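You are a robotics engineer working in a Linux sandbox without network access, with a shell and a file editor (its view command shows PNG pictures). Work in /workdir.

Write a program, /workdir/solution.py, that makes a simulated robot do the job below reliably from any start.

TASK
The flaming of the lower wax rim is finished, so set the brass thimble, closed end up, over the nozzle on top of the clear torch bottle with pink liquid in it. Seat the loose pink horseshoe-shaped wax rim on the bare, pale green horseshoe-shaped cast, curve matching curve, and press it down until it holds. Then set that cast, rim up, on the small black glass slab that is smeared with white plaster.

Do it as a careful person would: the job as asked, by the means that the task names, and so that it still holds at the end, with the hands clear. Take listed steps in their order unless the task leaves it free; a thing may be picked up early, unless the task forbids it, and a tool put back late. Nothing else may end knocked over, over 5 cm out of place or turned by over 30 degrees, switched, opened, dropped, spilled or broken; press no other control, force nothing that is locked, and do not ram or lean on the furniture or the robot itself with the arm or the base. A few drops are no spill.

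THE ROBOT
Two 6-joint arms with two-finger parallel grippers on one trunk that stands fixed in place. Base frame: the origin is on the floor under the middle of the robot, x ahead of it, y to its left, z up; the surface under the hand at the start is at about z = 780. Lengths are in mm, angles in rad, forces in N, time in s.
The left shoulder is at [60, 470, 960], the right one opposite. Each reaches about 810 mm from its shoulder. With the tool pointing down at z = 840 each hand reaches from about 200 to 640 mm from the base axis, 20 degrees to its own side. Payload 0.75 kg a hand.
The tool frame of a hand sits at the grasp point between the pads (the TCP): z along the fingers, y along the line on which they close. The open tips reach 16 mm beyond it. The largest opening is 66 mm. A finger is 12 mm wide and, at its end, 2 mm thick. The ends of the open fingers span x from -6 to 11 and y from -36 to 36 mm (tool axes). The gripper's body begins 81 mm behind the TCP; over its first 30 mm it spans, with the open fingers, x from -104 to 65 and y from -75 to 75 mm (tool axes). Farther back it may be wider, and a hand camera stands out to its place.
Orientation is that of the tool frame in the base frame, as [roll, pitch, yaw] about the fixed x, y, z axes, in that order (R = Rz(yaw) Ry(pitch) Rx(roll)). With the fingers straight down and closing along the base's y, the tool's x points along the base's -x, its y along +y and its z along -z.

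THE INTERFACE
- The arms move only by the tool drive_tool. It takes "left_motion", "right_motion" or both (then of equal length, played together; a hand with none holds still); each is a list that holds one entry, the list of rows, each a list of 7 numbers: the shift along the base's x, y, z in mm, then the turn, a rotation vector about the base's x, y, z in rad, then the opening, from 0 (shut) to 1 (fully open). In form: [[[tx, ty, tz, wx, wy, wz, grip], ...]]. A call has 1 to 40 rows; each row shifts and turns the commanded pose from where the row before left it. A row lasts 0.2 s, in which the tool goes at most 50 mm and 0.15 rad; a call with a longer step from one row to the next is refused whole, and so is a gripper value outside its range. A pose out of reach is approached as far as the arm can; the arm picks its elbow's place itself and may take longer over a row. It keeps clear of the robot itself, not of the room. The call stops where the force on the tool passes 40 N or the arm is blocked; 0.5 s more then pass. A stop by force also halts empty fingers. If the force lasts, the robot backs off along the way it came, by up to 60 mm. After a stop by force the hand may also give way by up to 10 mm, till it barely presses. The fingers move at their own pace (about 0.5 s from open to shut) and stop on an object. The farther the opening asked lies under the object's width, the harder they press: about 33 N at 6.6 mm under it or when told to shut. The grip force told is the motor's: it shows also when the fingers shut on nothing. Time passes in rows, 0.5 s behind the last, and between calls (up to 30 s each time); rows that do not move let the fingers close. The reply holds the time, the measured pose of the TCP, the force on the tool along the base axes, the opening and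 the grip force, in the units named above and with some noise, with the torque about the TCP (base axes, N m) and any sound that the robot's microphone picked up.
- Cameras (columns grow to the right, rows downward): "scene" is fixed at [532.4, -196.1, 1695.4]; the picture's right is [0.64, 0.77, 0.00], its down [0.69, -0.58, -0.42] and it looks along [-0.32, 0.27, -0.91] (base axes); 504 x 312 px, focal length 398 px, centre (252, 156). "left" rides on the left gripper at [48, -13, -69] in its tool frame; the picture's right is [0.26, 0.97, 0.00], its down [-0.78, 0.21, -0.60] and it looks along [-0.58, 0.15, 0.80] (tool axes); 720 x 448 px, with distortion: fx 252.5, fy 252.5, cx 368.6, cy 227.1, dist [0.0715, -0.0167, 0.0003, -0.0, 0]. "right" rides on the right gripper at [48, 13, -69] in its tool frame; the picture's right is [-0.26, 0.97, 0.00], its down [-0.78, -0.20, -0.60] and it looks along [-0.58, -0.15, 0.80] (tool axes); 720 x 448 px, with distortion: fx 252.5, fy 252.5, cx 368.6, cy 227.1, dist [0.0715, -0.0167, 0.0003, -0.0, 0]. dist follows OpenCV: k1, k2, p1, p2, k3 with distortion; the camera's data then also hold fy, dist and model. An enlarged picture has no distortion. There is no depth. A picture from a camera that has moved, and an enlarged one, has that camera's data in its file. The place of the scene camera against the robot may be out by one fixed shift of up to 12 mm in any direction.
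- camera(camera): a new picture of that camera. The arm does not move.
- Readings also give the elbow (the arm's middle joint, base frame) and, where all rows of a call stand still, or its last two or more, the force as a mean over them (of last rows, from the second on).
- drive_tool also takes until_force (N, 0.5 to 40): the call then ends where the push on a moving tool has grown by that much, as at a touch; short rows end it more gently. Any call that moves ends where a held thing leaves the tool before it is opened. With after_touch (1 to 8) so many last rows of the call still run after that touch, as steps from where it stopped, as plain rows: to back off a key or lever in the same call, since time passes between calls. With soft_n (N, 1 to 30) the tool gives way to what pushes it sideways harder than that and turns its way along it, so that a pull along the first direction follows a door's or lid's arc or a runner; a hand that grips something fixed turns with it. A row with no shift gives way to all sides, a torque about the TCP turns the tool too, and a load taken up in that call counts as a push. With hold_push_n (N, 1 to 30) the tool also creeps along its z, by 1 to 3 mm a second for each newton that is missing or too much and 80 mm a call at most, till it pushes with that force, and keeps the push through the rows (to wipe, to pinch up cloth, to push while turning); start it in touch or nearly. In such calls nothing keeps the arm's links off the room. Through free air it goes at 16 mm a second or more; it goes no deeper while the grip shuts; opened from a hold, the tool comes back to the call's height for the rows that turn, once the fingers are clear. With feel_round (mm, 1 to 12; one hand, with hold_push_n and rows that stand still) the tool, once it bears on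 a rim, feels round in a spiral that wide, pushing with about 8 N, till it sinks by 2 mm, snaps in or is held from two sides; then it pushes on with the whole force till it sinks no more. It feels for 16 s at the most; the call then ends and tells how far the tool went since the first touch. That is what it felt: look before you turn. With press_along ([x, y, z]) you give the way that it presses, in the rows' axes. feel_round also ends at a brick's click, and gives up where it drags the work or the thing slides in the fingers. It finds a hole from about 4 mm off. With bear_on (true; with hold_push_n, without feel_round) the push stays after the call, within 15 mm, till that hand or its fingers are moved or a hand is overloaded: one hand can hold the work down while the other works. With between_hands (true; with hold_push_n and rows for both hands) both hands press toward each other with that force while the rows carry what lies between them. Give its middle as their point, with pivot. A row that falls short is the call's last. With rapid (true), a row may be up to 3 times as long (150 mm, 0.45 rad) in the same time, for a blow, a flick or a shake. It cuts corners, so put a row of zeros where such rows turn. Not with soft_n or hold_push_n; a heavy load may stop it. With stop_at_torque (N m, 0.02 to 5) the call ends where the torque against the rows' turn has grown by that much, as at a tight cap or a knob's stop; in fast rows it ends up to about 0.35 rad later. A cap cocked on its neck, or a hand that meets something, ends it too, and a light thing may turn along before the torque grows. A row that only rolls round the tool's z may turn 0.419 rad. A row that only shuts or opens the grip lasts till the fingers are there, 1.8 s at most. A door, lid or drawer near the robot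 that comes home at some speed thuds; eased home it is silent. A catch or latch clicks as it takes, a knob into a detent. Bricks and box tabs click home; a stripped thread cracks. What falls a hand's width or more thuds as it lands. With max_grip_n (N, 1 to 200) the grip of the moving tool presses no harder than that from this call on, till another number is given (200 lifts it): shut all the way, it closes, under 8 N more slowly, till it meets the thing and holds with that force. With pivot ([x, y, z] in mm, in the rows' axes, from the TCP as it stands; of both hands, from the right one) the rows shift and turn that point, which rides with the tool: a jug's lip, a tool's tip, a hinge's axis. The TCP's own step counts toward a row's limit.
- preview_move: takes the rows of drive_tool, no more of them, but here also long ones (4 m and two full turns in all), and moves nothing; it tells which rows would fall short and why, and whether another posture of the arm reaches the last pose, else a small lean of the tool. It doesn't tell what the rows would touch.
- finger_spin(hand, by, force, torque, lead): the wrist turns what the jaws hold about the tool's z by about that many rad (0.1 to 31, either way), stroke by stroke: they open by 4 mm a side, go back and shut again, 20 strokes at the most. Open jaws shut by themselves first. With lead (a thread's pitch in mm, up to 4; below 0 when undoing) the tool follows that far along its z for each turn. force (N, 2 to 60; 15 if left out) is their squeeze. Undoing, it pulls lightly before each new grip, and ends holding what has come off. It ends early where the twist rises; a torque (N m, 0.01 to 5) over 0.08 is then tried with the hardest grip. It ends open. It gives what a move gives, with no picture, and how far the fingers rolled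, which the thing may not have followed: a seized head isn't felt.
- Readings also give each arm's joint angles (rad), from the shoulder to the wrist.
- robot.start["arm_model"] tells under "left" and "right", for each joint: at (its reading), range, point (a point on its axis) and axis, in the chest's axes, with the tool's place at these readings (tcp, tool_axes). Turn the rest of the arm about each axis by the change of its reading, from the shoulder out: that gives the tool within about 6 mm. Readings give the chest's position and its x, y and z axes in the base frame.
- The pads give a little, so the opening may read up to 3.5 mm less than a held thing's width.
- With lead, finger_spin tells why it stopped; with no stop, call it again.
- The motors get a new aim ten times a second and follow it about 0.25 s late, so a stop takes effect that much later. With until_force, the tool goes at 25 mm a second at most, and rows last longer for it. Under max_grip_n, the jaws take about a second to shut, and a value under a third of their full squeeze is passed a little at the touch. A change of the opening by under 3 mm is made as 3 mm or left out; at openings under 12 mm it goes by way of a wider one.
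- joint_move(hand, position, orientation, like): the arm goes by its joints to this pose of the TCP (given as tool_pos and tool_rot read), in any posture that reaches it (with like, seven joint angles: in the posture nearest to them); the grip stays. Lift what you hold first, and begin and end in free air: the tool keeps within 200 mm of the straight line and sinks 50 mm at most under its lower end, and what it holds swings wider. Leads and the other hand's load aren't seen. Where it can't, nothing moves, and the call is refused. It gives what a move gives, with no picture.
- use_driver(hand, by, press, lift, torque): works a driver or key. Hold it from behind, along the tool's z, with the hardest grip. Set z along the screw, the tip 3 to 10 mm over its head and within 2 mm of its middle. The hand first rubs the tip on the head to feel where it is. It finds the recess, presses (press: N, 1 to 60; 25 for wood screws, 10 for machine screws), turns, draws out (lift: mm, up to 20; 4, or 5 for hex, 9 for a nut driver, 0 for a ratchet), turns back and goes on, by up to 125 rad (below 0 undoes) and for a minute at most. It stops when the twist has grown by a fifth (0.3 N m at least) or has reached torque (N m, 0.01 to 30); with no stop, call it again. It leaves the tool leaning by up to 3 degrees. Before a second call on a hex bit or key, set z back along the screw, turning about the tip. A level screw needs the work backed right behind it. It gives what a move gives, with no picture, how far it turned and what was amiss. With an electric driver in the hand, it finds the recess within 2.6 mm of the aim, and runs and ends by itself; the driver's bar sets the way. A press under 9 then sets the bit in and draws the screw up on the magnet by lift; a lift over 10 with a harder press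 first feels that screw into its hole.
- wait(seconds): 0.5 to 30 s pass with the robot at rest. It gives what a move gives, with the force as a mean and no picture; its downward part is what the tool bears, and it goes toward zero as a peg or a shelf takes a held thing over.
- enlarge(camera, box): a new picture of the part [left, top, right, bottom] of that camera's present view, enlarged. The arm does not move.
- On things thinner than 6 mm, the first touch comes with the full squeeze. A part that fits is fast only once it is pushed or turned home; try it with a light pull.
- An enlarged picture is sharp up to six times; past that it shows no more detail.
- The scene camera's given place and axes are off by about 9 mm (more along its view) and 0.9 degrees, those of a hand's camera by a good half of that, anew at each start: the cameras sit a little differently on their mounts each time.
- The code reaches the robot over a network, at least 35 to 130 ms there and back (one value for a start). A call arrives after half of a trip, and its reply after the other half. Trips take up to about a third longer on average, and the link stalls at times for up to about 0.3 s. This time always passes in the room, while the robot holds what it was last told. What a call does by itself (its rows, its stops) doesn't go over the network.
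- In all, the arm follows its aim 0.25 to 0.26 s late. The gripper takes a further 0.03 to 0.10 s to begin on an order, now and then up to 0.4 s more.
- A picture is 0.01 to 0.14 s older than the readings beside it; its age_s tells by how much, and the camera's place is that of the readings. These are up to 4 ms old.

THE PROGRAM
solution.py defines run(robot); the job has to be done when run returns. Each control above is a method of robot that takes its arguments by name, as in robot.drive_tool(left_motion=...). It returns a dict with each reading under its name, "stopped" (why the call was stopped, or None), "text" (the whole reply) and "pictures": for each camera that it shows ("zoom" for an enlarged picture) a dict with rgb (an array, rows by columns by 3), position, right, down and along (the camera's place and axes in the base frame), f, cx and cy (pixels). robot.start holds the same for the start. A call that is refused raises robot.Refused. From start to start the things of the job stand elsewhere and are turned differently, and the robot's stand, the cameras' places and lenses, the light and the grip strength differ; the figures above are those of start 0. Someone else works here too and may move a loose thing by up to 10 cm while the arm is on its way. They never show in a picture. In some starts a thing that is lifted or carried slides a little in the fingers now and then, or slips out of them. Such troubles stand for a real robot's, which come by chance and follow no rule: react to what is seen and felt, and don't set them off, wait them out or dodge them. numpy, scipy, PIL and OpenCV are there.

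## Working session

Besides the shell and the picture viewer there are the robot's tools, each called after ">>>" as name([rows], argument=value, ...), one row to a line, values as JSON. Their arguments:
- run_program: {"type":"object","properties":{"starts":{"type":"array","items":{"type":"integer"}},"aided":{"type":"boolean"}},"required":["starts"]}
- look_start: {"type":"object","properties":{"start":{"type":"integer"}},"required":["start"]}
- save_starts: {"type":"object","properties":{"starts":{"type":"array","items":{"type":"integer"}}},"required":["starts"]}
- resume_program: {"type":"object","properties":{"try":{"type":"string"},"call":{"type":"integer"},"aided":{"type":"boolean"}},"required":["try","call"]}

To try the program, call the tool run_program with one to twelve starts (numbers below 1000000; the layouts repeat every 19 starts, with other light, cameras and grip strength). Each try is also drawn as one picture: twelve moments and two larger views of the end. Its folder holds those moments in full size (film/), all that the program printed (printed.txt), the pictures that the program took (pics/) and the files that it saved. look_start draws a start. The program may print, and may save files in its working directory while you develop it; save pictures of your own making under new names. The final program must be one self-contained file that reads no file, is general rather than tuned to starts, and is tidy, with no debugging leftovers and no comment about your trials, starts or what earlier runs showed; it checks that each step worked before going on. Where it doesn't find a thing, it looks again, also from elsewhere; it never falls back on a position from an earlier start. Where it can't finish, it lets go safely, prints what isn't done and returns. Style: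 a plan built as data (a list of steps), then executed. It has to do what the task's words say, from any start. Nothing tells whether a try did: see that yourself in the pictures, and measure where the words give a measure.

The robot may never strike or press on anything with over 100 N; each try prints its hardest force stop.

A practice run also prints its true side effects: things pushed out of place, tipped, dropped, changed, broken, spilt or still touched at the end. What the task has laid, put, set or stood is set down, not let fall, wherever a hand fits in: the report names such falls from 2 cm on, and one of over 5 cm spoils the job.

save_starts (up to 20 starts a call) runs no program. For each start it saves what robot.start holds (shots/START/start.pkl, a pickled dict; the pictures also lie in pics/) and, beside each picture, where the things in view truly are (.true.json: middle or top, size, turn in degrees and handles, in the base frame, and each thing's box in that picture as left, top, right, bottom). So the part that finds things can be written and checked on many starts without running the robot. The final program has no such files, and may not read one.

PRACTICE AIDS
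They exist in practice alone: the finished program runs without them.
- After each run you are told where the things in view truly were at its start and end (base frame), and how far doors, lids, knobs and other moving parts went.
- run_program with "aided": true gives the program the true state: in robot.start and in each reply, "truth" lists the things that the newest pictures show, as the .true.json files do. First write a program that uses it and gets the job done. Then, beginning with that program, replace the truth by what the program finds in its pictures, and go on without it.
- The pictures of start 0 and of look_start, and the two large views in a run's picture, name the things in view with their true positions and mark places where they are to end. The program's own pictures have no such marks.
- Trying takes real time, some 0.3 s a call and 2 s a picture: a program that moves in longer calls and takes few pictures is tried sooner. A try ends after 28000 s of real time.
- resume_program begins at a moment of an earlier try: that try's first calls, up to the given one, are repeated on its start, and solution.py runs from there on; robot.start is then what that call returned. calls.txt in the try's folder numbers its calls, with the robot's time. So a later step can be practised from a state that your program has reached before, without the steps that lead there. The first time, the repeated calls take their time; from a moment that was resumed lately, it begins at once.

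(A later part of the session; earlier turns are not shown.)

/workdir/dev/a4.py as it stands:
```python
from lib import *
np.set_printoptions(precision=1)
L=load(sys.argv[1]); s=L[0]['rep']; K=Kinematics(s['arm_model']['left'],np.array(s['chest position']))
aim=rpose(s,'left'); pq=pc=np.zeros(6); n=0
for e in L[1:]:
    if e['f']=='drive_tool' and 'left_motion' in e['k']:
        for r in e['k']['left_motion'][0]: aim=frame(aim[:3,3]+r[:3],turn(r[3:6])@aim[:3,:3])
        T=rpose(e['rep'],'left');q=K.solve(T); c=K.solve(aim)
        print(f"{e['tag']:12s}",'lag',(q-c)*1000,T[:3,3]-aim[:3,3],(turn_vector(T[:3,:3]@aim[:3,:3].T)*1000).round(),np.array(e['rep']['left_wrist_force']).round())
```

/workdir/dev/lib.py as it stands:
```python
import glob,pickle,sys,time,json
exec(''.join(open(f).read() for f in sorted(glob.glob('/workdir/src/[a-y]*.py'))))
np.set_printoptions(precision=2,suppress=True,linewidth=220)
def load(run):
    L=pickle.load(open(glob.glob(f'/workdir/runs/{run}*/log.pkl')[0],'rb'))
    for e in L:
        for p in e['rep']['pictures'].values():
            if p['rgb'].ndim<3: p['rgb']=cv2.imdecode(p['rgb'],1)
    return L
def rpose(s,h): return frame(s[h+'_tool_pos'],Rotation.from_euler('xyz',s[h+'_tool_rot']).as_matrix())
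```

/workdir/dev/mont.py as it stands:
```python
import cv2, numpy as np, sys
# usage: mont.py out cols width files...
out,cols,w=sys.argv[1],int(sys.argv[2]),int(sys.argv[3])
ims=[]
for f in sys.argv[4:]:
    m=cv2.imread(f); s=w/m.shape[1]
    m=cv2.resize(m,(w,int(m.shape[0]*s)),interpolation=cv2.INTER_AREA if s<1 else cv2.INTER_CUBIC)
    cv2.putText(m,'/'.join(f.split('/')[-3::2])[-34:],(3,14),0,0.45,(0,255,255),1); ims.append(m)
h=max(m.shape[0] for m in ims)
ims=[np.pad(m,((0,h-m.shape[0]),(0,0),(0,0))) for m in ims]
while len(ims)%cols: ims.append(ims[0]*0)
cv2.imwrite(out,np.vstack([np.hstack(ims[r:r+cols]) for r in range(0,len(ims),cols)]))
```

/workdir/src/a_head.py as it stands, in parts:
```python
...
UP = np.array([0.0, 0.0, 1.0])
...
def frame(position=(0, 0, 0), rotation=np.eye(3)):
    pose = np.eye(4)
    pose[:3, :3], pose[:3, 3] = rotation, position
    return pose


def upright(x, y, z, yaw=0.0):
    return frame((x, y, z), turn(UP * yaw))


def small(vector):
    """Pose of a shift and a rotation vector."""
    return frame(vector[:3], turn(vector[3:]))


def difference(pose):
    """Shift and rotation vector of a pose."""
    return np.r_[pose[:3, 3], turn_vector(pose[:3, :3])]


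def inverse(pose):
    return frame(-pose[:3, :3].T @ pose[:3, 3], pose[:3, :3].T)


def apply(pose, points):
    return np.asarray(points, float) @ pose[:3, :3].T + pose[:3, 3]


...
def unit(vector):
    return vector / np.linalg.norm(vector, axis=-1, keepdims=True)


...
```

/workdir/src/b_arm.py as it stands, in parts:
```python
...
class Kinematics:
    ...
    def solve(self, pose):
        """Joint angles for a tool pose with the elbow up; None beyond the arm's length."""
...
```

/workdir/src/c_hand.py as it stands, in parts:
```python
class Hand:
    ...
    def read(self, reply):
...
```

```bash
cd /workdir; python3 dev/a4.py 007 | sed 's/  */ /g'
```

```text
go lag [ -3.6 -11.4 -7.5 5.2 9.5 -7.6] [ 0.8 -0.2 6.6] [-10. -3. -2.] [ 2. -2. 6.]
zero lag [ -5. -11.8 -4.1 6.7 5. -8.5] [0.9 0.1 5.8] [-12. -3. -1.] [ 3. -4. 7.]
zero lag [ -5. -11.8 -4.1 6.7 5. -8.5] [0.9 0.1 5.8] [-12. -3. -1.] [ 3. -3. 6.]
zero lag [ -5. -11.8 -4.1 6.7 5. -8.5] [0.9 0.1 5.8] [-12. -3. -1.] [ 2. -4. 6.]
zero lag [ -5. -11.8 -4.1 6.7 5. -8.5] [0.9 0.1 5.8] [-12. -3. -1.] [ 2. -2. 6.]
zero lag [ -5. -11.8 -4.1 6.7 5. -8.5] [0.9 0.1 5.8] [-12. -3. -1.] [ 3. -4. 6.]
tinyrot lag [ -4.3 -11.2 -4.5 5.2 6.3 -7.4] [0.8 0.2 5.7] [-10. -3. -1.] [ 2. -5. 6.]
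tinyrot lag [ -4.3 -11.2 -4.5 5.2 6.3 -7.5] [0.8 0.2 5.7] [-10. -3. -1.] [ 4. -3. 6.]
tinyrot lag [ -4.3 -11.2 -4.5 5.2 6.3 -7.6] [0.8 0.2 5.7] [-10. -3. -1.] [ 2. -4. 5.]
tinyrot lag [ -4.3 -11.2 -4.5 5.2 6.3 -7.7] [0.8 0.2 5.7] [-10. -3. -2.] [ 4. -3. 6.]
tinyrot lag [ -4.3 -11.2 -4.5 5.2 6.3 -7.8] [0.8 0.2 5.7] [-10. -3. -2.] [ 2. -3. 6.]
tinyrot lag [ -3.8 -10.9 -0.3 5.2 6.2 -6.5] [-0.2 1. 4.4] [-7. -0. -1.] [ 5. -5. 6.]
tinyshift lag [ -3.8 -10.9 -0.3 5.2 6.1 -6.5] [-0.2 1. 4.4] [-7. -0. -1.] [ 4. -5. 6.]
tinyshift lag [ -3.8 -10.9 -0.3 5.2 6.1 -6.5] [-0.2 1. 4.4] [-7. -0. -1.] [ 4. -4. 5.]
tinyshift lag [ -3.7 -11.1 0. 5.2 6. -6.3] [-0.3 1. 4.4] [-7. -0. -1.] [ 4. -6. 5.]
tinyshift lag [ -3.7 -11.1 0.1 5.2 6. -6.3] [-0.3 1. 4.4] [-7. -0. -1.] [ 3. -5. 6.]
tinyshift lag [ -3.7 -11.1 0.1 5.2 5.9 -6.3] [-0.3 1. 4.3] [-7. -0. -1.] [ 4. -4. 5.]
tinyshift lag [ -3.7 -11. 0.1 5.2 5.9 -6.3] [-0.3 1. 4.3] [-7. -0. -1.] [ 5. -5. 6.]
down+tinyrot lag [ -3.8 -14. 2.8 5.2 6.1 -6.6] [-0.8 1.6 4.7] [-7. -0. -1.] [ 4. -5. 6.]
down+tinyrot lag [ -3.8 -16.5 0.3 5.1 8.4 -6.7] [-0.5 1.3 6.4] [-9. -2. -1.] [ 3. -4. 7.]
down+tinyrot lag [ -4.9 -18. 2.1 6.7 8.1 -8.2] [-0.7 1.7 6.5] [-10. -1. -1.] [ 3. -4. 6.]
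down+tinyrot lag [ -4.2 -21.6 2.1 5.2 7.2 -8.3] [-0.5 1.5 7.9] [-12. -5. -2.] [ 2. -1. 7.]
down+tinyrot lag [ -4.5 -22.2 0.4 6.7 8.1 -9.4] [-0.3 1.1 8.6] [-14. -5. -2.] [ 2. -2. 7.]
down+tinyrot lag [ -4.6 -21. 1.3 5.2 4.7 -9. ] [0.2 1. 7.9] [-14. -7. -2.] [ 2. -2. 7.]
down lag [ -3.8 -21.2 1.2 5.2 4.9 -8.3] [0. 0.8 8. ] [-14. -7. -2.] [ 1. -2. 7.]
down lag [ -3.8 -22.9 2.9 5.2 4.9 -8.3] [-0.3 1.1 8.2] [-14. -7. -2.] [ 2. -2. 7.]
down lag [ -4.2 -20. 1.3 5.3 6.5 -8.7] [-0.1 1.1 7.5] [-12. -5. -2.] [ 1. -1. 6.]
down lag [ -4. -22.5 3.5 5.3 4. -8.5] [-0.2 1.1 7.9] [-14. -7. -2.] [ 0. -2. 8.]
down lag [ -4. -23.6 5.8 5.3 2.7 -8.6] [-0.5 1.4 7.7] [-14. -7. -2.] [ 1. -2. 7.]
down lag [ -4. -25.7 6.9 5.3 3.7 -8.6] [-0.8 1.7 8.2] [-14. -7. -2.] [ 1. -2. 7.]
yaw.01 lag [ -4.3 -21.7 6.3 5.1 0.2 -11.7] [-0.2 1.3 6.8] [-14. -7. -5.] [ 2. -2. 6.]
yaw.01 lag [ -3.5 -21.6 11. 5. -4.5 -9.8] [-0.8 1.5 5.5] [-14. -7. -4.] [ 4. -3. 6.]
yaw.01 lag [ -3.9 -21.2 11.1 6.4 -3.8 -6.9] [-1. 1.6 5.3] [-14. -5. -0.] [2. 0. 4.]
yaw.01 lag [ -4.1 -21.4 11.4 6.3 -3.9 -9.9] [-1. 1.7 5.3] [-14. -6. -3.] [ 1. -0. 3.]
yaw.01 lag [ -4. -21.4 11.5 6.1 -4. -9.8] [-1. 1.7 5.3] [-14. -6. -3.] [0. 1. 3.]
yaw.01 lag [ -3.9 -21.5 11.5 6. -4.1 -10.6] [-1. 1.7 5.3] [-14. -6. -4.] [ 0. -0. 3.]
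pitch.01 lag [ -7.5 -17.4 5.5 13.9 4.7 -17.8] [-1. 1.7 5.3] [-14. 4. -4.] [-0. -0. 4.]
pitch.01 lag [ -5. -13.6 5.6 6.4 2.7 -5.1] [-0.6 1.8 3.8] [-8. 0. 3.] [ 5. -4. 6.]
pitch.01 lag [ -8.1 -9.3 5.8 13.2 6.4 -11.3] [-1.3 2.6 2. ] [-6. 11. 3.] [ 6. -6. 3.]
pitch.01 lag [ -8.9 -4.9 3. 10.7 7.4 -10.1] [-0.4 2.8 1. ] [-2. 11. 4.] [ 7. -7. 4.]
pitch.01 lag [-6.8 -1.8 7. 6.5 3.2 -6. ] [-0.9 3.2 -1.3] [ 2. 10. 4.] [ 9. -9. 2.]
pitch.01 lag [ -9.4 2.5 7. 12. 0.8 -12.1] [-0.7 3.1 -3. ] [ 1. 15. 3.] [10. -9. 0.]
yawbig lag [ 6.3 -17.8 14. -19.6 7. 6.6] [-2.5 4.4 3.5] [ 14. -11. -8.] [-11. 12. -2.]
yawbig lag [ 1.5 10.4 8.3 1.5 0.1 1.2] [-2.9 1.9 -6.4] [13. 14. 0.] [ 11. -14. -2.]
yawbig lag [ 6.6 -20.9 17. -20.8 7.1 11.4] [-3. 5.1 3.9] [ 15. -12. -4.] [-10. 13. -2.]
yawbig lag [ 0.1 11.2 8.2 2.9 -2.2 1.1] [-2.4 1.8 -6.7] [11. 14. 2.] [ 11. -14. -1.]
yawbig lag [ 7.7 -19. 16.8 -20.7 3.8 8.6] [-2.9 4.3 3.2] [ 14. -13. -8.] [-11. 12. -3.]
yawbig lag [2. 9.7 9. 0.8 0.9 1. ] [-3.2 2.1 -6.3] [14. 14. -1.] [ 12. -14. -2.]
pitchbig lag [ -7.5 7.4 5.8 16. 1. -20.9] [-1.3 3.7 -5.6] [14. 19. -2.] [ 10. -14. -2.]
pitchbig lag [ 0.4 -30. 27.9 1.6 -12.9 -4.8] [-3.9 3.5 4.1] [-12. -9. -5.] [-12. 10. -2.]
pitchbig lag [ -4.6 9.2 3.4 9.5 6. -14. ] [-1.1 3.5 -5.3] [18. 15. -0.] [ 9. -13. -2.]
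pitchbig lag [ 0.5 -25. 22.9 0.6 -8.6 -4.2] [-3.4 3.2 3.5] [-8. -7. -5.] [-11. 11. -2.]
pitchbig lag [ -6.5 6.1 6.4 17.3 3.1 -14.8] [-1.9 3.9 -5.4] [12. 20. 4.] [ 9. -14. -3.]
pitchbig lag [ 2.6 -31.1 31.5 -2.5 -15.6 -2.4] [-4.4 3.8 3.6] [-10. -12. -7.] [-11. 10. -3.]
xbig lag [ 0.4 -25.9 30.8 5.9 -14.5 -6.1] [-4.9 2.4 2.9] [-10. -4. -5.] [-14. 11. -2.]
xbig lag [ -8.7 14.1 3.8 6.8 2.7 -11.6] [-0.2 3.5 -6.7] [12. 19. 0.] [ 12. -12. -2.]
xbig lag [ 1.5 -24.8 28.1 5. -9.4 -2.6] [-5.3 2.3 3.1] [-7. -2. -3.] [-14. 11. -2.]
xbig lag [ -6.3 13.1 -1.5 7.1 10.5 -10.6] [-0.7 2.6 -4.9] [13. 20. -1.] [ 12. -12. -0.]
xbig lag [ 1.6 -24.8 30. 4.9 -11.2 -2.4] [-5.5 2.4 2.6] [-7. -2. -3.] [-14. 11. -2.]
xbig lag [-6.6 15.8 -0.9 5.4 7.4 -9. ] [-0.2 2.7 -6.1] [14. 19. 0.] [ 12. -13. -2.]
grip lag [-6.4 11. 6.5 7.3 1.1 -8.5] [-1.2 3.1 -6.2] [10. 18. 1.] [ 12. -12. -2.]
grip lag [-5.6 10.8 6.9 4.1 1.4 -4.2] [-1.1 3.4 -6.2] [12. 16. 3.] [ 5. -5. -6.]
grip lag [-5.4 10.5 7.3 4.8 0.4 -6.3] [-1.2 3.2 -6.2] [11. 16. 1.] [ 6. -6. -6.]
grip lag [-4.5 10.4 7.4 4. 1.2 -3.1] [-1.5 3.2 -6.2] [12. 16. 3.] [ 5. -4. -6.]
grip lag [-4.4 10.5 7.3 4.1 1.1 -8. ] [-1.5 3.1 -6.2] [12. 16. -2.] [ 5. -6. -6.]
grip lag [ -4.5 9.7 8.4 8.7 -1.1 -10.3] [-2. 2.5 -6.2] [ 8. 17. -2.] [ 7. -7. -4.]
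out lag [ -0.2 -22.9 25.3 4.3 -6.1 -2.8] [-4. 3.2 3.5] [-5. 1. -2.] [-13. 13. -2.]
grip lag [ -0.2 -21.2 21.9 4.3 -4.3 -2.9] [-3.6 2.8 3.7] [-5. 1. -2.] [-8. 9. 2.]
grip lag [ -0.2 -21.2 21.9 4.3 -4.3 -2.9] [-3.6 2.8 3.7] [-5. 1. -2.] [-8. 8. 2.]
grip lag [ -0.2 -21.2 21.9 4.3 -4.3 -2.9] [-3.6 2.8 3.7] [-5. 1. -2.] [-8. 8. 1.]
grip lag [ -0.2 -21.2 21.9 4.3 -4.3 -2.9] [-3.6 2.8 3.7] [-5. 1. -2.] [-9. 8. 0.]
out lag [ 1. -22.8 31.9 3.2 -14.8 1.2] [-4.2 2.8 1.9] [-6. -2. 0.] [-15. 15. -2.]
griphalf lag [ 1.2 -22. 30.9 3.2 -14.5 1.3] [-4.1 2.6 1.8] [-6. -2. 0.] [-11. 10. -1.]
griphalf lag [ 1.2 -22. 30.9 3.2 -14.5 1.3] [-4.1 2.6 1.8] [-6. -2. 0.] [-10. 11. -0.]
griphalf lag [ 1.2 -22. 30.9 3.2 -14.5 1.3] [-4.1 2.6 1.8] [-6. -2. 0.] [-11. 10. -1.]
griphalf lag [ 1.2 -22. 30.9 3.2 -14.5 1.3] [-4.1 2.6 1.8] [-6. -2. 0.] [-11. 9. 1.]
```

```bash
cd /workdir; python3 dev/a4.py 006 | sed 's/  */ /g' | head -19; python3 - <<'E'
import sys; sys.path.insert(0,'/workdir/dev')
from lib import *
L=load('006')
for e in L[1:5]:
    if e['f']=='drive_tool': print([ (k,len(v[0])) for k,v in e['k'].items()], [l for l in e['rep']['text'].split('\n') if not l.startswith(('left_','right_','chest'))])
E
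Z=($(ls runs/006_start10/pics/*zoom.png)); python3 dev/mont.py dev/m2.png 6 300 ${Z[@]}
```

```text
 lag [ -7.7 -12.3 -4.9 11. 13.2 -3. ] [0.4 1.6 6.9] [-10. 6. 8.] [ 2. -1. 6.]
rim lag [ 3.4 0. -24.3 -7. 55.9 14.6] [-0.3 2.4 4.9] [28. 7. 17.] [ 1. -1. 4.]
rim lag [ -5.5 -0.9 -9. 22.1 39. -26.3] [-1.3 5.3 1. ] [27. 22. 2.] [-6. 17. 1.]
rim lag [ -8.4 1.6 -11.1 24.9 34. -29.1] [-1.1 4.8 0.9] [22. 30. 1.] [-7. 20. -0.]
rim lag [ 2.4 14.4 -23.6 -5.3 45.9 13.4] [-3.8 3.2 -0.3] [30. 25. -8.] [-19. 19. 0.]
rim lag [ -9.6 44.2 -10. 25.4 27.8 -21.4] [ -2.8 7.1 -21.6] [51. 51. 1.] [ 2. 0. -8.]
rim lag [ -1.7 41. -21. -2. 43.5 4.4] [ -4.8 3.9 -14.9] [ 38. 48. -13.] [ 15. -15. -5.]
rim lag [-11. 28.6 -5.4 19.8 31.5 -21.2] [ -2.8 4.8 -13.1] [23. 43. -9.] [ 12. -12. -5.]
rim lag [-12. 19.9 7. 53.3 3.4 -61.7] [ -1.6 5. -12.6] [ 18. 28. -11.] [ 10. -13. -5.]
rim lag [ -2.9 -19.5 29.7 -1.3 -12.5 -6.3] [-1.6 5.8 1.1] [ 1. 1. -9.] [-5. 15. 1.]
rim lag [ 4.1 -34. 62.1 -10.6 -34.9 -0.3] [-3.1 3.2 0.1] [ 4. -12. 5.] [-20. 21. -2.]
rim lag [ 0.7 24.9 18.4 -11.2 -7.1 5.4] [ -0.9 6.4 -17.4] [36. 3. -3.] [ 7. -21. -4.]
rim lag [ 8.8 -18.9 32. -19.6 -16.2 9.1] [-3.9 3. -0.6] [ 14. -14. -0.] [-15. 15. -1.]
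rim lag [ 1.6 -16.6 36.3 -9.8 -10.4 1.8] [-0.7 4.7 -0.2] [12. -5. -6.] [-9. 26. 0.]
rim lag [ 9.6 27.3 -0.2 -32.4 7.9 26.1] [ -3.5 3.7 -16.2] [47. 9. -1.] [ 12. -14. -4.]
rim lag [ 2.9 31.3 -12.9 -30.7 32.7 23.2] [ -1.7 5.1 -14.7] [53. 19. -2.] [ 13. -15. -3.]
rim lag [ -6.7 11.2 1.6 18. 2.1 -12. ] [-1.5 0.6 -4.6] [-1. 21. 3.] [ 10. -10. -4.]
fine lag [ -9.5 5.5 4.7 22.4 7.3 -25.8] [-2.1 3.6 -3.9] [ 6. 22. -1.] [ 10. -10. -2.]
fine lag [ -7.4 -25.9 4.3 28.1 6.9 -34.5] [-0.8 -0. 8.1] [-19. 2. -7.] [ 1. -3. 7.]
[('right_motion', 13)] ['clock: 3.2', "right joints allow a turn about the tool's z of: [2.269, -3.665]"]
[('left_motion', 10)] ['clock: 5.8', "left joints allow a turn about the tool's z of: [3.142, -2.967]"]
[('left_motion', 39)] ['clock: 14.3', "left joints allow a turn about the tool's z of: [0.349, -5.585]"]
```

View /workdir/dev/m2.png

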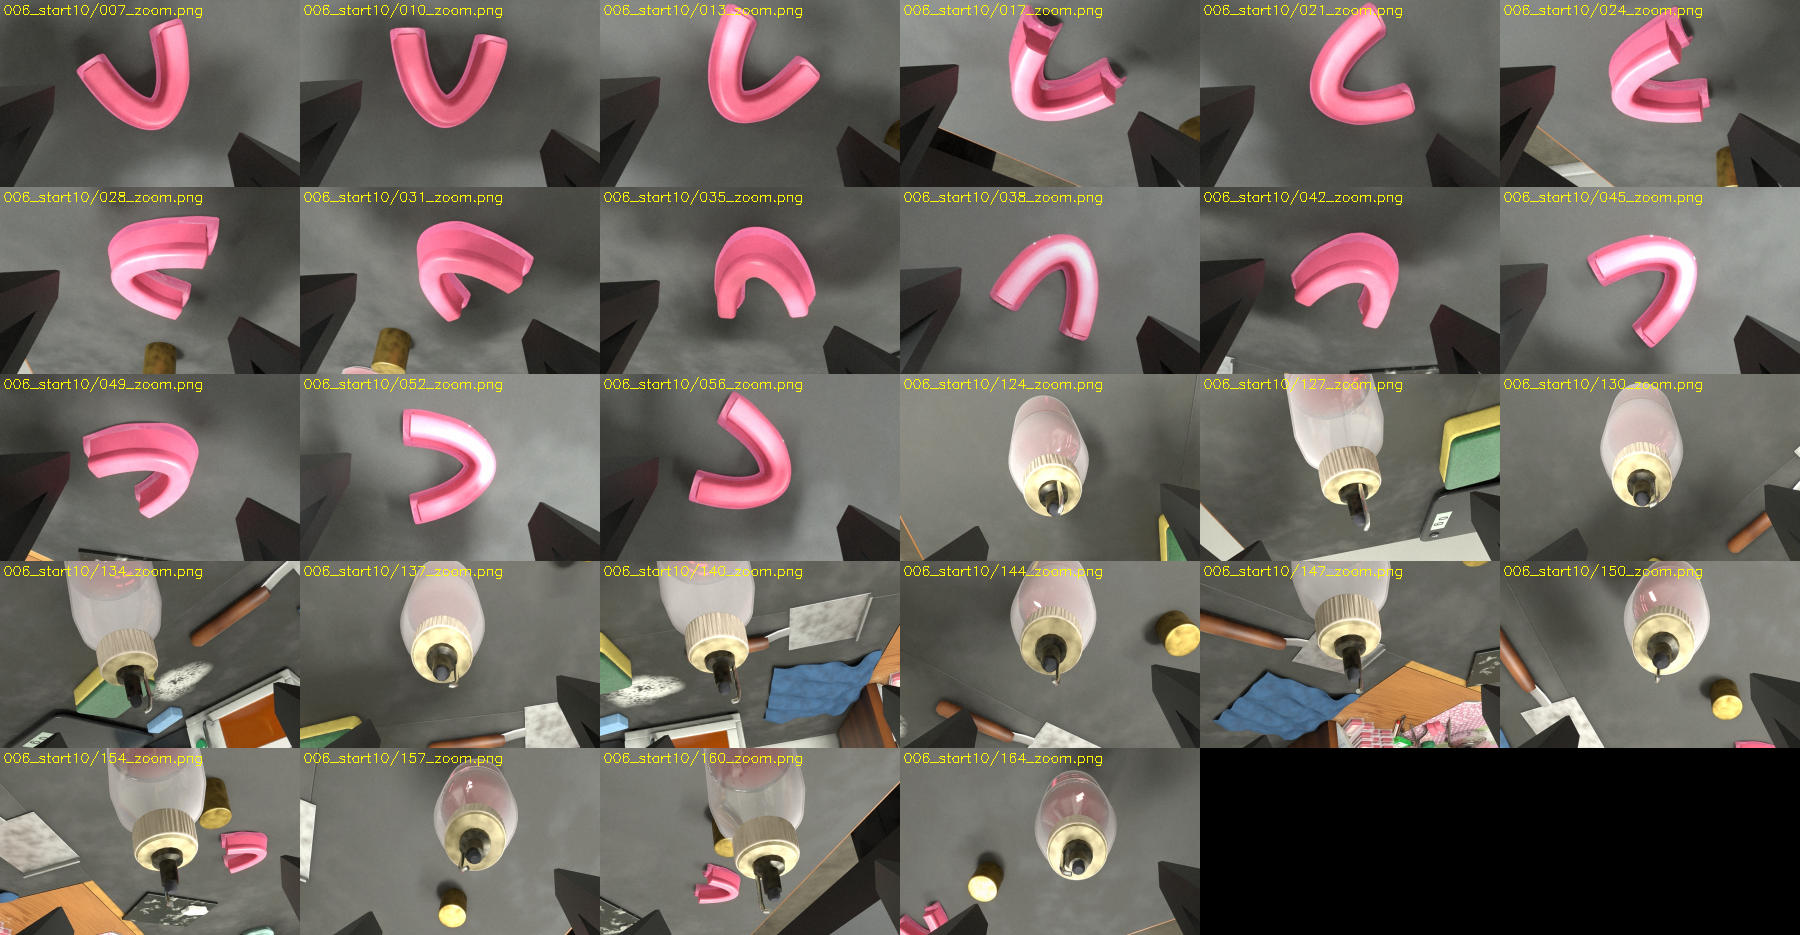

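```bash
cd /workdir; cat > src/d_vision.py <<'E'


# ------------------------------------------------------------------ pictures and outlines

class Picture:
    """An undistorted picture and the place of its camera as the robot tells it."""

    def __init__(self, data):
        self.rgb = cv2.GaussianBlur(data["rgb"].astype(np.float32), (0, 0), 1.0)
        self.size = np.array(self.rgb.shape[1::-1])
        self.focal, self.centre = data["f"], np.array([data["cx"], data["cy"]]) - 0.5
        axes = Rotation.from_matrix(np.column_stack([data["right"], data["down"], data["along"]]))
        self.pose = frame(data["position"], axes.as_matrix())

    def project(self, points):
        """Pixels of points given in the camera's frame."""
        return points[..., :2] / np.maximum(points[..., 2:], 1.0) * self.focal + self.centre

    def on_level(self, camera, pixels, height):
        """Where the rays through these pixels meet a level plane."""
        pixels = np.atleast_2d(pixels)
        rays = np.column_stack([(pixels - self.centre) / self.focal, np.ones(len(pixels))]) @ camera[:3, :3].T
        return camera[:3, 3] + rays * (height - camera[2, 3]) / np.minimum(rays[:, 2:], -0.02)


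def sample(image, pixels):
    pixels = pixels.astype(np.float32)
    return cv2.remap(image, pixels[..., 0], pixels[..., 1], cv2.INTER_LINEAR, borderMode=cv2.BORDER_REPLICATE)


class Solid:
    """A surface made of closed tubes, each given as rings of points."""

    def __init__(self, *tubes):
        points, faces = [], []
        for rings in tubes:
            count, around, _ = rings.shape
            index = np.arange(count * around).reshape(count, around) + len(points)
            points += [*rings.reshape(-1, 3), rings[0].mean(0), rings[-1].mean(0)]
            index = np.vstack([np.full(around, len(points) - 2), index, np.full(around, len(points) - 1)])
            beside = np.roll(index, -1, axis=1)
            tube = np.vstack([np.stack([index[1:-1], beside[1:-1], beside[2:]], -1).reshape(-1, 3),
                              np.stack([index[:-2], beside[1:-1], index[1:-1]], -1).reshape(-1, 3),
                              np.stack([index[-2], beside[-1], index[-1]], -1)[:0]])
            inside_out = np.linalg.det(np.array(points)[tube]).sum() < 0
            faces += list(tube[:, ::-1] if inside_out else tube)
        self.points, self.faces = np.array(points), np.array(faces)
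        self.edges = np.stack([self.faces, np.roll(self.faces, -1, axis=1)], -1).reshape(-1, 2)
        number = {tuple(edge): k for k, edge in enumerate(self.edges)}
        self.neighbours = np.array([number[b, a] for a, b in self.edges]) // 3

    def cover(self, picture, pose, mask=None):
        """Marks the pixels that it covers; the pose is in the camera's frame."""
        mask = np.zeros(picture.size[::-1], np.uint8) if mask is None else mask
        points = apply(pose, self.points)
        facing = self.faces[(np.linalg.det(points[self.faces]) < 0) & (points[self.faces, 2].min(1) > 5)]
        for corners in np.round(picture.project(points)[facing] * 8).astype(np.int32):
            cv2.fillConvexPoly(mask, corners, 1, shift=3)
        return mask

    def outline(self, picture, pose, hidden=None, spacing=1.5):
        """Points of the solid on its visible outline, and the outline's outward normals in the picture."""
        points = apply(pose, self.points)
        front = np.linalg.det(points[self.faces]) < 0
        edges = self.edges[np.repeat(front, 3) & ~front[self.neighbours]]
        edges = edges[points[edges, 2].min(1) > 10]
        counts = np.ceil(np.linalg.norm(points[edges[:, 1]] - points[edges[:, 0]], axis=1) / spacing).astype(int)
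        share = ((np.arange(counts.sum()) - np.repeat(counts.cumsum() - counts, counts) + 0.5) / np.repeat(counts, counts))[:, None]
        edges = np.repeat(edges, counts, axis=0)
        found = self.points[edges[:, 0]] * (1 - share) + self.points[edges[:, 1]] * share
        ends = picture.project(points[edges])
        normals = unit((ends[:, 1] - ends[:, 0])[:, ::-1] * [-1, 1] + 1e-9)
        pixels = picture.project(apply(pose, found))
        outside = np.round(pixels + 2.5 * normals).astype(int)
        seen = ((pixels > 4) & (pixels < picture.size - 5)).all(1)
        covered = self.cover(picture, pose, None if hidden is None else hidden.copy())
        seen[seen] = covered[outside[seen, 1], outside[seen, 0]] == 0
        self.last = (edges[seen], share[seen])
        return found[seen], normals[seen]


def find_edges(tone, pixels, normals, reach):
    """How far along each normal the tone falls most steeply, and by how much it falls there."""
    steps = np.arange(-reach - 3, reach + 4)
    profile = sample(tone, pixels[:, None] + normals[:, None] * steps[:, None])
    fall = profile[:, :-4] + profile[:, 1:-3] - profile[:, 3:-1] - profile[:, 4:]
    best = 1 + (fall * (1 - 0.4 * (steps[2:-2] / reach) ** 2))[:, 1:-1].argmax(1)
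    before, peak, after = (fall[np.arange(len(fall)), best + k] for k in (-1, 0, 1))
    bend = np.minimum(before - 2 * peak + after, -1e-9)
    return steps[2:-2][best] + np.clip(0.5 * (before - after) / bend, -1, 1), peak / 2


def lathe(profile, sides=40):
    """Rings of a turned shape from its (radius, height) pairs."""
    angles = np.linspace(0, 2 * math.pi, sides, endpoint=False)
    return np.array([np.column_stack([r * np.cos(angles), r * np.sin(angles), np.full(sides, z)]) for r, z in profile])
E
python3 - <<'E'
import re
s=open('/workdir/src/d_vision.py').read()
s=s.replace("""np.stack([index[:-2], beside[1:-1], index[1:-1]], -1).reshape(-1, 3),
                              np.stack([index[-2], beside[-1], index[-1]], -1)[:0]])""","""np.stack([index[:-2], beside[1:-1], index[1:-1]], -1).reshape(-1, 3)])""")
open('/workdir/src/d_vision.py','w').write(s)
E
python3 - <<'E'
import cv2,numpy as np
P='/workdir/runs/006_start10/pics/'
def crop(n,x0,y0,w,h): return cv2.resize(cv2.imread(P+n+'_zoom.png')[y0:y0+h,x0:x0+w][::-1,::-1],(520,520),interpolation=cv2.INTER_CUBIC)
cv2.imwrite('/workdir/dev/m.png',np.vstack([np.hstack([crop('017',240,0,320,320),crop('024',240,10,320,320),crop('042',200,40,320,320)]),np.hstack([crop('160',280,130,280,280),crop('140',150,110,280,280),crop('164',300,110,240,240)])]))
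E
```

```text
(no output)
```

View /workdir/dev/m.png

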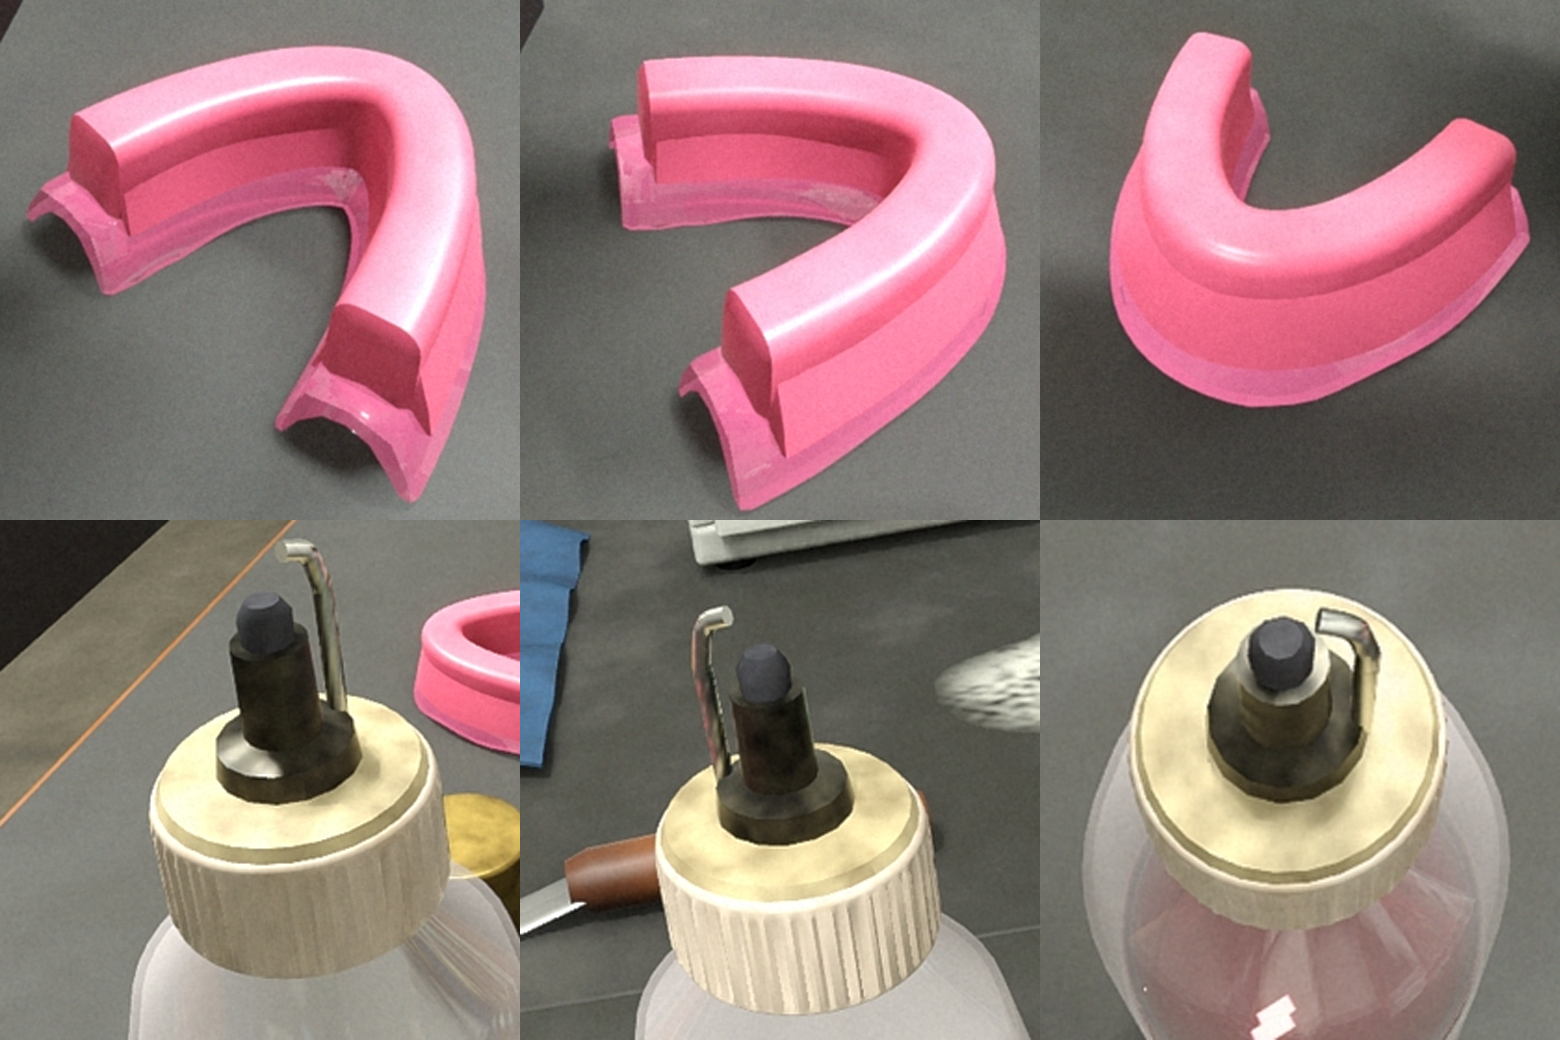

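```bash
cd /workdir; cat > dev/fitshape.py <<'E'
from lib import *
from scipy.optimize import least_squares
def sweep(arch, stations, profile):
    "arch: a1,a3,b0,b2,b4 ; stations rows: s, width scale, z scale, z shift ; profile rows: outward, z"
    a1,a3,b0,b2,b4=arch; s=stations[:,0]
    mid=np.column_stack([a1*s+a3*s**3,b0+b2*s**2+b4*s**4,0*s])
    out=unit(np.column_stack([2*b2*s+4*b4*s**3,-(a1+3*a3*s**2),0*s]))
    return mid[:,None]+out[:,None]*(stations[:,1,None]*profile[:,0])[...,None]+UP*(stations[:,2,None]*profile[:,1]+stations[:,3,None])[...,None]
def st(end,n,kw=0,kz=0,dz=0):
    s=np.linspace(-end,end,n); return np.column_stack([s,1+kw*s*s,1+kz*s*s,dz*s*s])
def rim_tubes(p):
    arch=p[:5]; end=p[5]
    block=sweep(arch,st(end,21,p[6],p[7]),p[11:27].reshape(-1,2))
    saddle=sweep(arch,st(1,21,p[8],p[9],p[10]),p[27:43].reshape(-1,2))
    return block,saddle
rim0=np.r_[30,-5,-18,36,6,.96,0,0,0,0,0, np.ravel([(6.8,4),(5,14),(5,19),(3.5,21),(-3.5,21),(-5,19),(-5,14),(-6,5)]),np.ravel([(7.6,0),(6,4.5),(2.5,7.5),(-2.5,7.5),(-6,4.5),(-7.6,0),(-3,5),(3,5)])]
rimsig=np.r_[5,5,5,5,5,.05,.1,.1,.1,.1,1,[.7]*32]
def cast_tubes(p):
    arch=p[:5]
    s=np.r_[-p[5],-p[6],np.linspace(-1,1,21),p[6],p[5]]
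    S=np.column_stack([s,1+p[7]*s*s,1+p[8]*s*s,0*s]); S[[0,-1],1:]=p[9:12]; S[[1,-2],1:]=p[12:15]
    base=sweep(arch,S,p[17:37].reshape(-1,2))
    ridge=sweep(arch,st(p[15],21,0,p[16]),p[37:49].reshape(-1,2))
    return base,ridge
cast0=np.r_[30,-5,-21,36,6,1.13,1.06,0,0,.5,.5,3,1,1,0,.97,0,np.ravel([(8,0),(10.5,3),(11,8),(9.5,12),(5,15),(-5,15),(-9.5,12),(-11,8),(-10.5,3),(-8,0)]),np.ravel([(6,15),(4.5,18.5),(2,21),(-2,21),(-4.5,18.5),(-6,15)])]
castsig=np.r_[5,5,5,5,5,.1,.05,.2,.2,.2,.2,2,.2,.2,2,.05,.1,[1]*32]
def tone(name,rgb):
    if name=='rim': return rgb[...,0]-rgb[...,1]+0.5*rgb[...,0]
    if name=='cast': return rgb[...,1].copy()
def fingermask(pic):
    m=(pic.rgb.max(2)<48).astype('u1'); m=cv2.morphologyEx(m,cv2.MORPH_OPEN,np.ones((9,9)))
    n,l,s,_=cv2.connectedComponentsWithStats(m); k=np.zeros_like(m)
    for i in range(1,n):
        if s[i,0]==0 or s[i,0]+s[i,2]==m.shape[1] or s[i,1]+s[i,3]==m.shape[0]: k[l==i]=1
    return cv2.dilate(k,np.ones((15,15)))
def fit(name,pics,obj,tubes,p0,sig,bbox,extra=None,iters=(30,20,12,8,6,6,5,5,5),free_from=3):
    p=p0.copy(); poses=[inverse(c.pose)@o for c,o in zip(pics,obj)]; prior=[T.copy() for T in poses]
    tones=[tone(name,c.rgb) for c in pics]; hid=[fingermask(c) for c in pics]
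    verts=lambda p: np.vstack([np.vstack([t.reshape(-1,3),t[0].mean(0),t[-1].mean(0)]) for t in tubes(p)])
    for it,reach in enumerate(iters):
        S=Solid(*tubes(p)); V=verts(p); dV=np.array([(verts(p+1e-4*e)-V)/1e-4 for e in np.eye(len(p))])
        N=len(p)+6*len(pics); H=np.zeros((N,N)); g=np.zeros(N); stats=[]
        for k,(c,T) in enumerate(zip(pics,poses)):
            X,n=S.outline(c,T,hid[k],1.0); e,sh=S.last
            P=apply(T,X); u=c.project(P); off,stren=find_edges(tones[k],u,n,reach)
            scale=P[:,2]/c.focal; r=off*scale
            G=np.column_stack([n,-(n*P[:,:2]).sum(1)/P[:,2]])@T[:3,:3]
            Jp=np.einsum('pnk,nk->np',dV[:,e[:,0]]*(1-sh)+dV[:,e[:,1]]*sh,G)*(it>=free_from)
            J=np.column_stack([Jp,G,np.cross(X,G)])
            w=(stren>15)/(1+(r/max(0.4,reach*0.05))**2)/0.5**2/4
            idx=np.r_[:len(p),len(p)+6*k+np.arange(6)]
            H[np.ix_(idx,idx)]+=J.T@(J*w[:,None]); g[idx]+=J.T@(w*r)
            d=difference(inverse(T)@prior[k]); W=1/np.r_[[6.]*3,[.025]*3]**2
            H[idx[-6:],idx[-6:]]+=W; g[idx[-6:]]+=W*d
            stats.append(np.sqrt(np.mean(np.minimum(r,1.5)[stren>15].clip(-1.5)**2)))
        i=np.arange(len(p)); H[i,i]+=1/sig**2; g[i]+=(p0-p)/sig**2
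        for ax,lo,hi in bbox:
            a,b=V[:,ax].argmin(),V[:,ax].argmax()
            for v,t in ((a,lo),(b,hi)):
                j=dV[:,v,ax]; H[:len(p),:len(p)]+=np.outer(j,j)/.15**2; g[:len(p)]+=j*(t-V[v,ax])/.15**2
        d=np.linalg.solve(H,g); p+=d[:len(p)]*(it>=free_from)
        poses=[T@small(d[len(p)+6*k:len(p)+6*k+6]) for k,T in enumerate(poses)]
    print(name,np.array(stats)); print(p.round(2).tolist()); print(V.min(0),V.max(0))
    S=Solid(*tubes(p)); out=[]
    for k,(c,T) in enumerate(zip(pics,poses)):
        im=c.rgb[...,::-1].astype('u1').copy(); X,n=S.outline(c,T,hid[k],1.0); u=c.project(apply(T,X))
        for a in u: cv2.circle(im,tuple((a*8).astype(int)),10,(255,0,0),-1,cv2.LINE_AA,3)
        m=u.mean(0).astype(int); out.append(cv2.resize(cv2.getRectSubPix(im,(400,400),(float(m[0]),float(m[1]))),(300,300),interpolation=cv2.INTER_AREA))
    while len(out)%6: out.append(out[0]*0)
    cv2.imwrite(f'/workdir/dev/fit_{name}.png',np.vstack([np.hstack(out[r:r+6]) for r in range(0,len(out),6)]))
    return p,poses
if __name__=='__main__':
    A=pickle.load(open('/workdir/runs/005_start10/log.pkl','rb')); B=load('006')
    za=lambda t:[Picture(e['rep']['pictures']['zoom']) for e in A if e['kind']=='pic' and e['tag']==t and e['box'] is not None]
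    zb=lambda t:[Picture(e['rep']['pictures']['zoom']) for e in B if e['f']=='enlarge' and e['tag']==t]
    pics=za('rim')+zb('rim')
    r=fit('rim',pics,[upright(344,20,780,-math.pi/2)]*len(pics),rim_tubes,rim0,rimsig,[(0,-32.5,32.5),(1,-25.5,25.5),(2,0,21)],iters=(40,30,20,12,8,6,6,5,5,5,5,5))
    pics2=za('cast')
    c=fit('cast',pics2,[upright(318,251,780,math.radians(-17))]*len(pics2),cast_tubes,cast0,castsig,[(2,0,21),(0,-35.5,35.5)],iters=(40,30,20,12,8,6,6,5,5,5,5,5))
    pickle.dump(dict(rim=r,cast=c),open('/workdir/dev/shapes.pkl','wb'))
E
time python3 dev/fitshape.py
```

```text
rim [0.2  0.23 0.24 0.23 0.23 0.23 0.26 0.23 0.25 0.33 0.23 0.28 0.22 0.22 0.24 0.2  0.21 0.22 0.22 0.2  0.22]
[30.11, -6.92, -16.81, 45.21, -3.91, 0.94, 0.03, -0.03, 0.03, 0.34, 0.59, 8.87, 1.57, 4.94, 14.05, 5.19, 17.42, 3.34, 20.43, -3.53, 20.98, -5.7, 19.24, -6.07, 14.05, -6.09, 5.0, 8.89, 0.89, 5.9, 4.98, 2.89, 7.23, -2.54, 7.06, -6.56, 5.52, -9.59, -0.02, -4.9, 6.58, 4.37, 6.61]
[-32.27 -25.71  -0.01] [32.27 25.73 20.99]
cast [0.4  0.49 0.47 0.56 0.41 0.34 0.47 0.42 0.46 0.45 0.41 0.42 0.45 0.46 0.48 0.45 0.52 0.46 0.43]
[29.9, -6.82, -16.28, 41.97, -1.88, 1.16, 1.06, -0.02, -0.05, 0.53, 0.3, 4.6, 0.96, 0.91, -0.08, 0.96, -0.04, 7.51, 0.93, 12.5, 6.38, 12.56, 8.6, 10.09, 11.98, 5.13, 15.46, -5.17, 15.54, -9.98, 11.42, -11.96, 8.07, -10.56, 3.51, -8.68, 0.05, 6.05, 15.02, 4.72, 17.28, 1.62, 19.94, -1.16, 20.98, -4.33, 18.19, -5.78, 14.9]
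[-35.52 -28.88  -0.03] [35.52 37.14 20.98]
real	0m3.772s
user	0m4.851s
sys	0m0.499s
```

```bash
cd /workdir; python3 -c "
import cv2,numpy as np
a=cv2.imread('dev/fit_rim.png');b=cv2.imread('dev/fit_cast.png')
cv2.imwrite('dev/m.png',np.vstack([a[300:900],b[300:900]]))"
```

```text
(no output)
```

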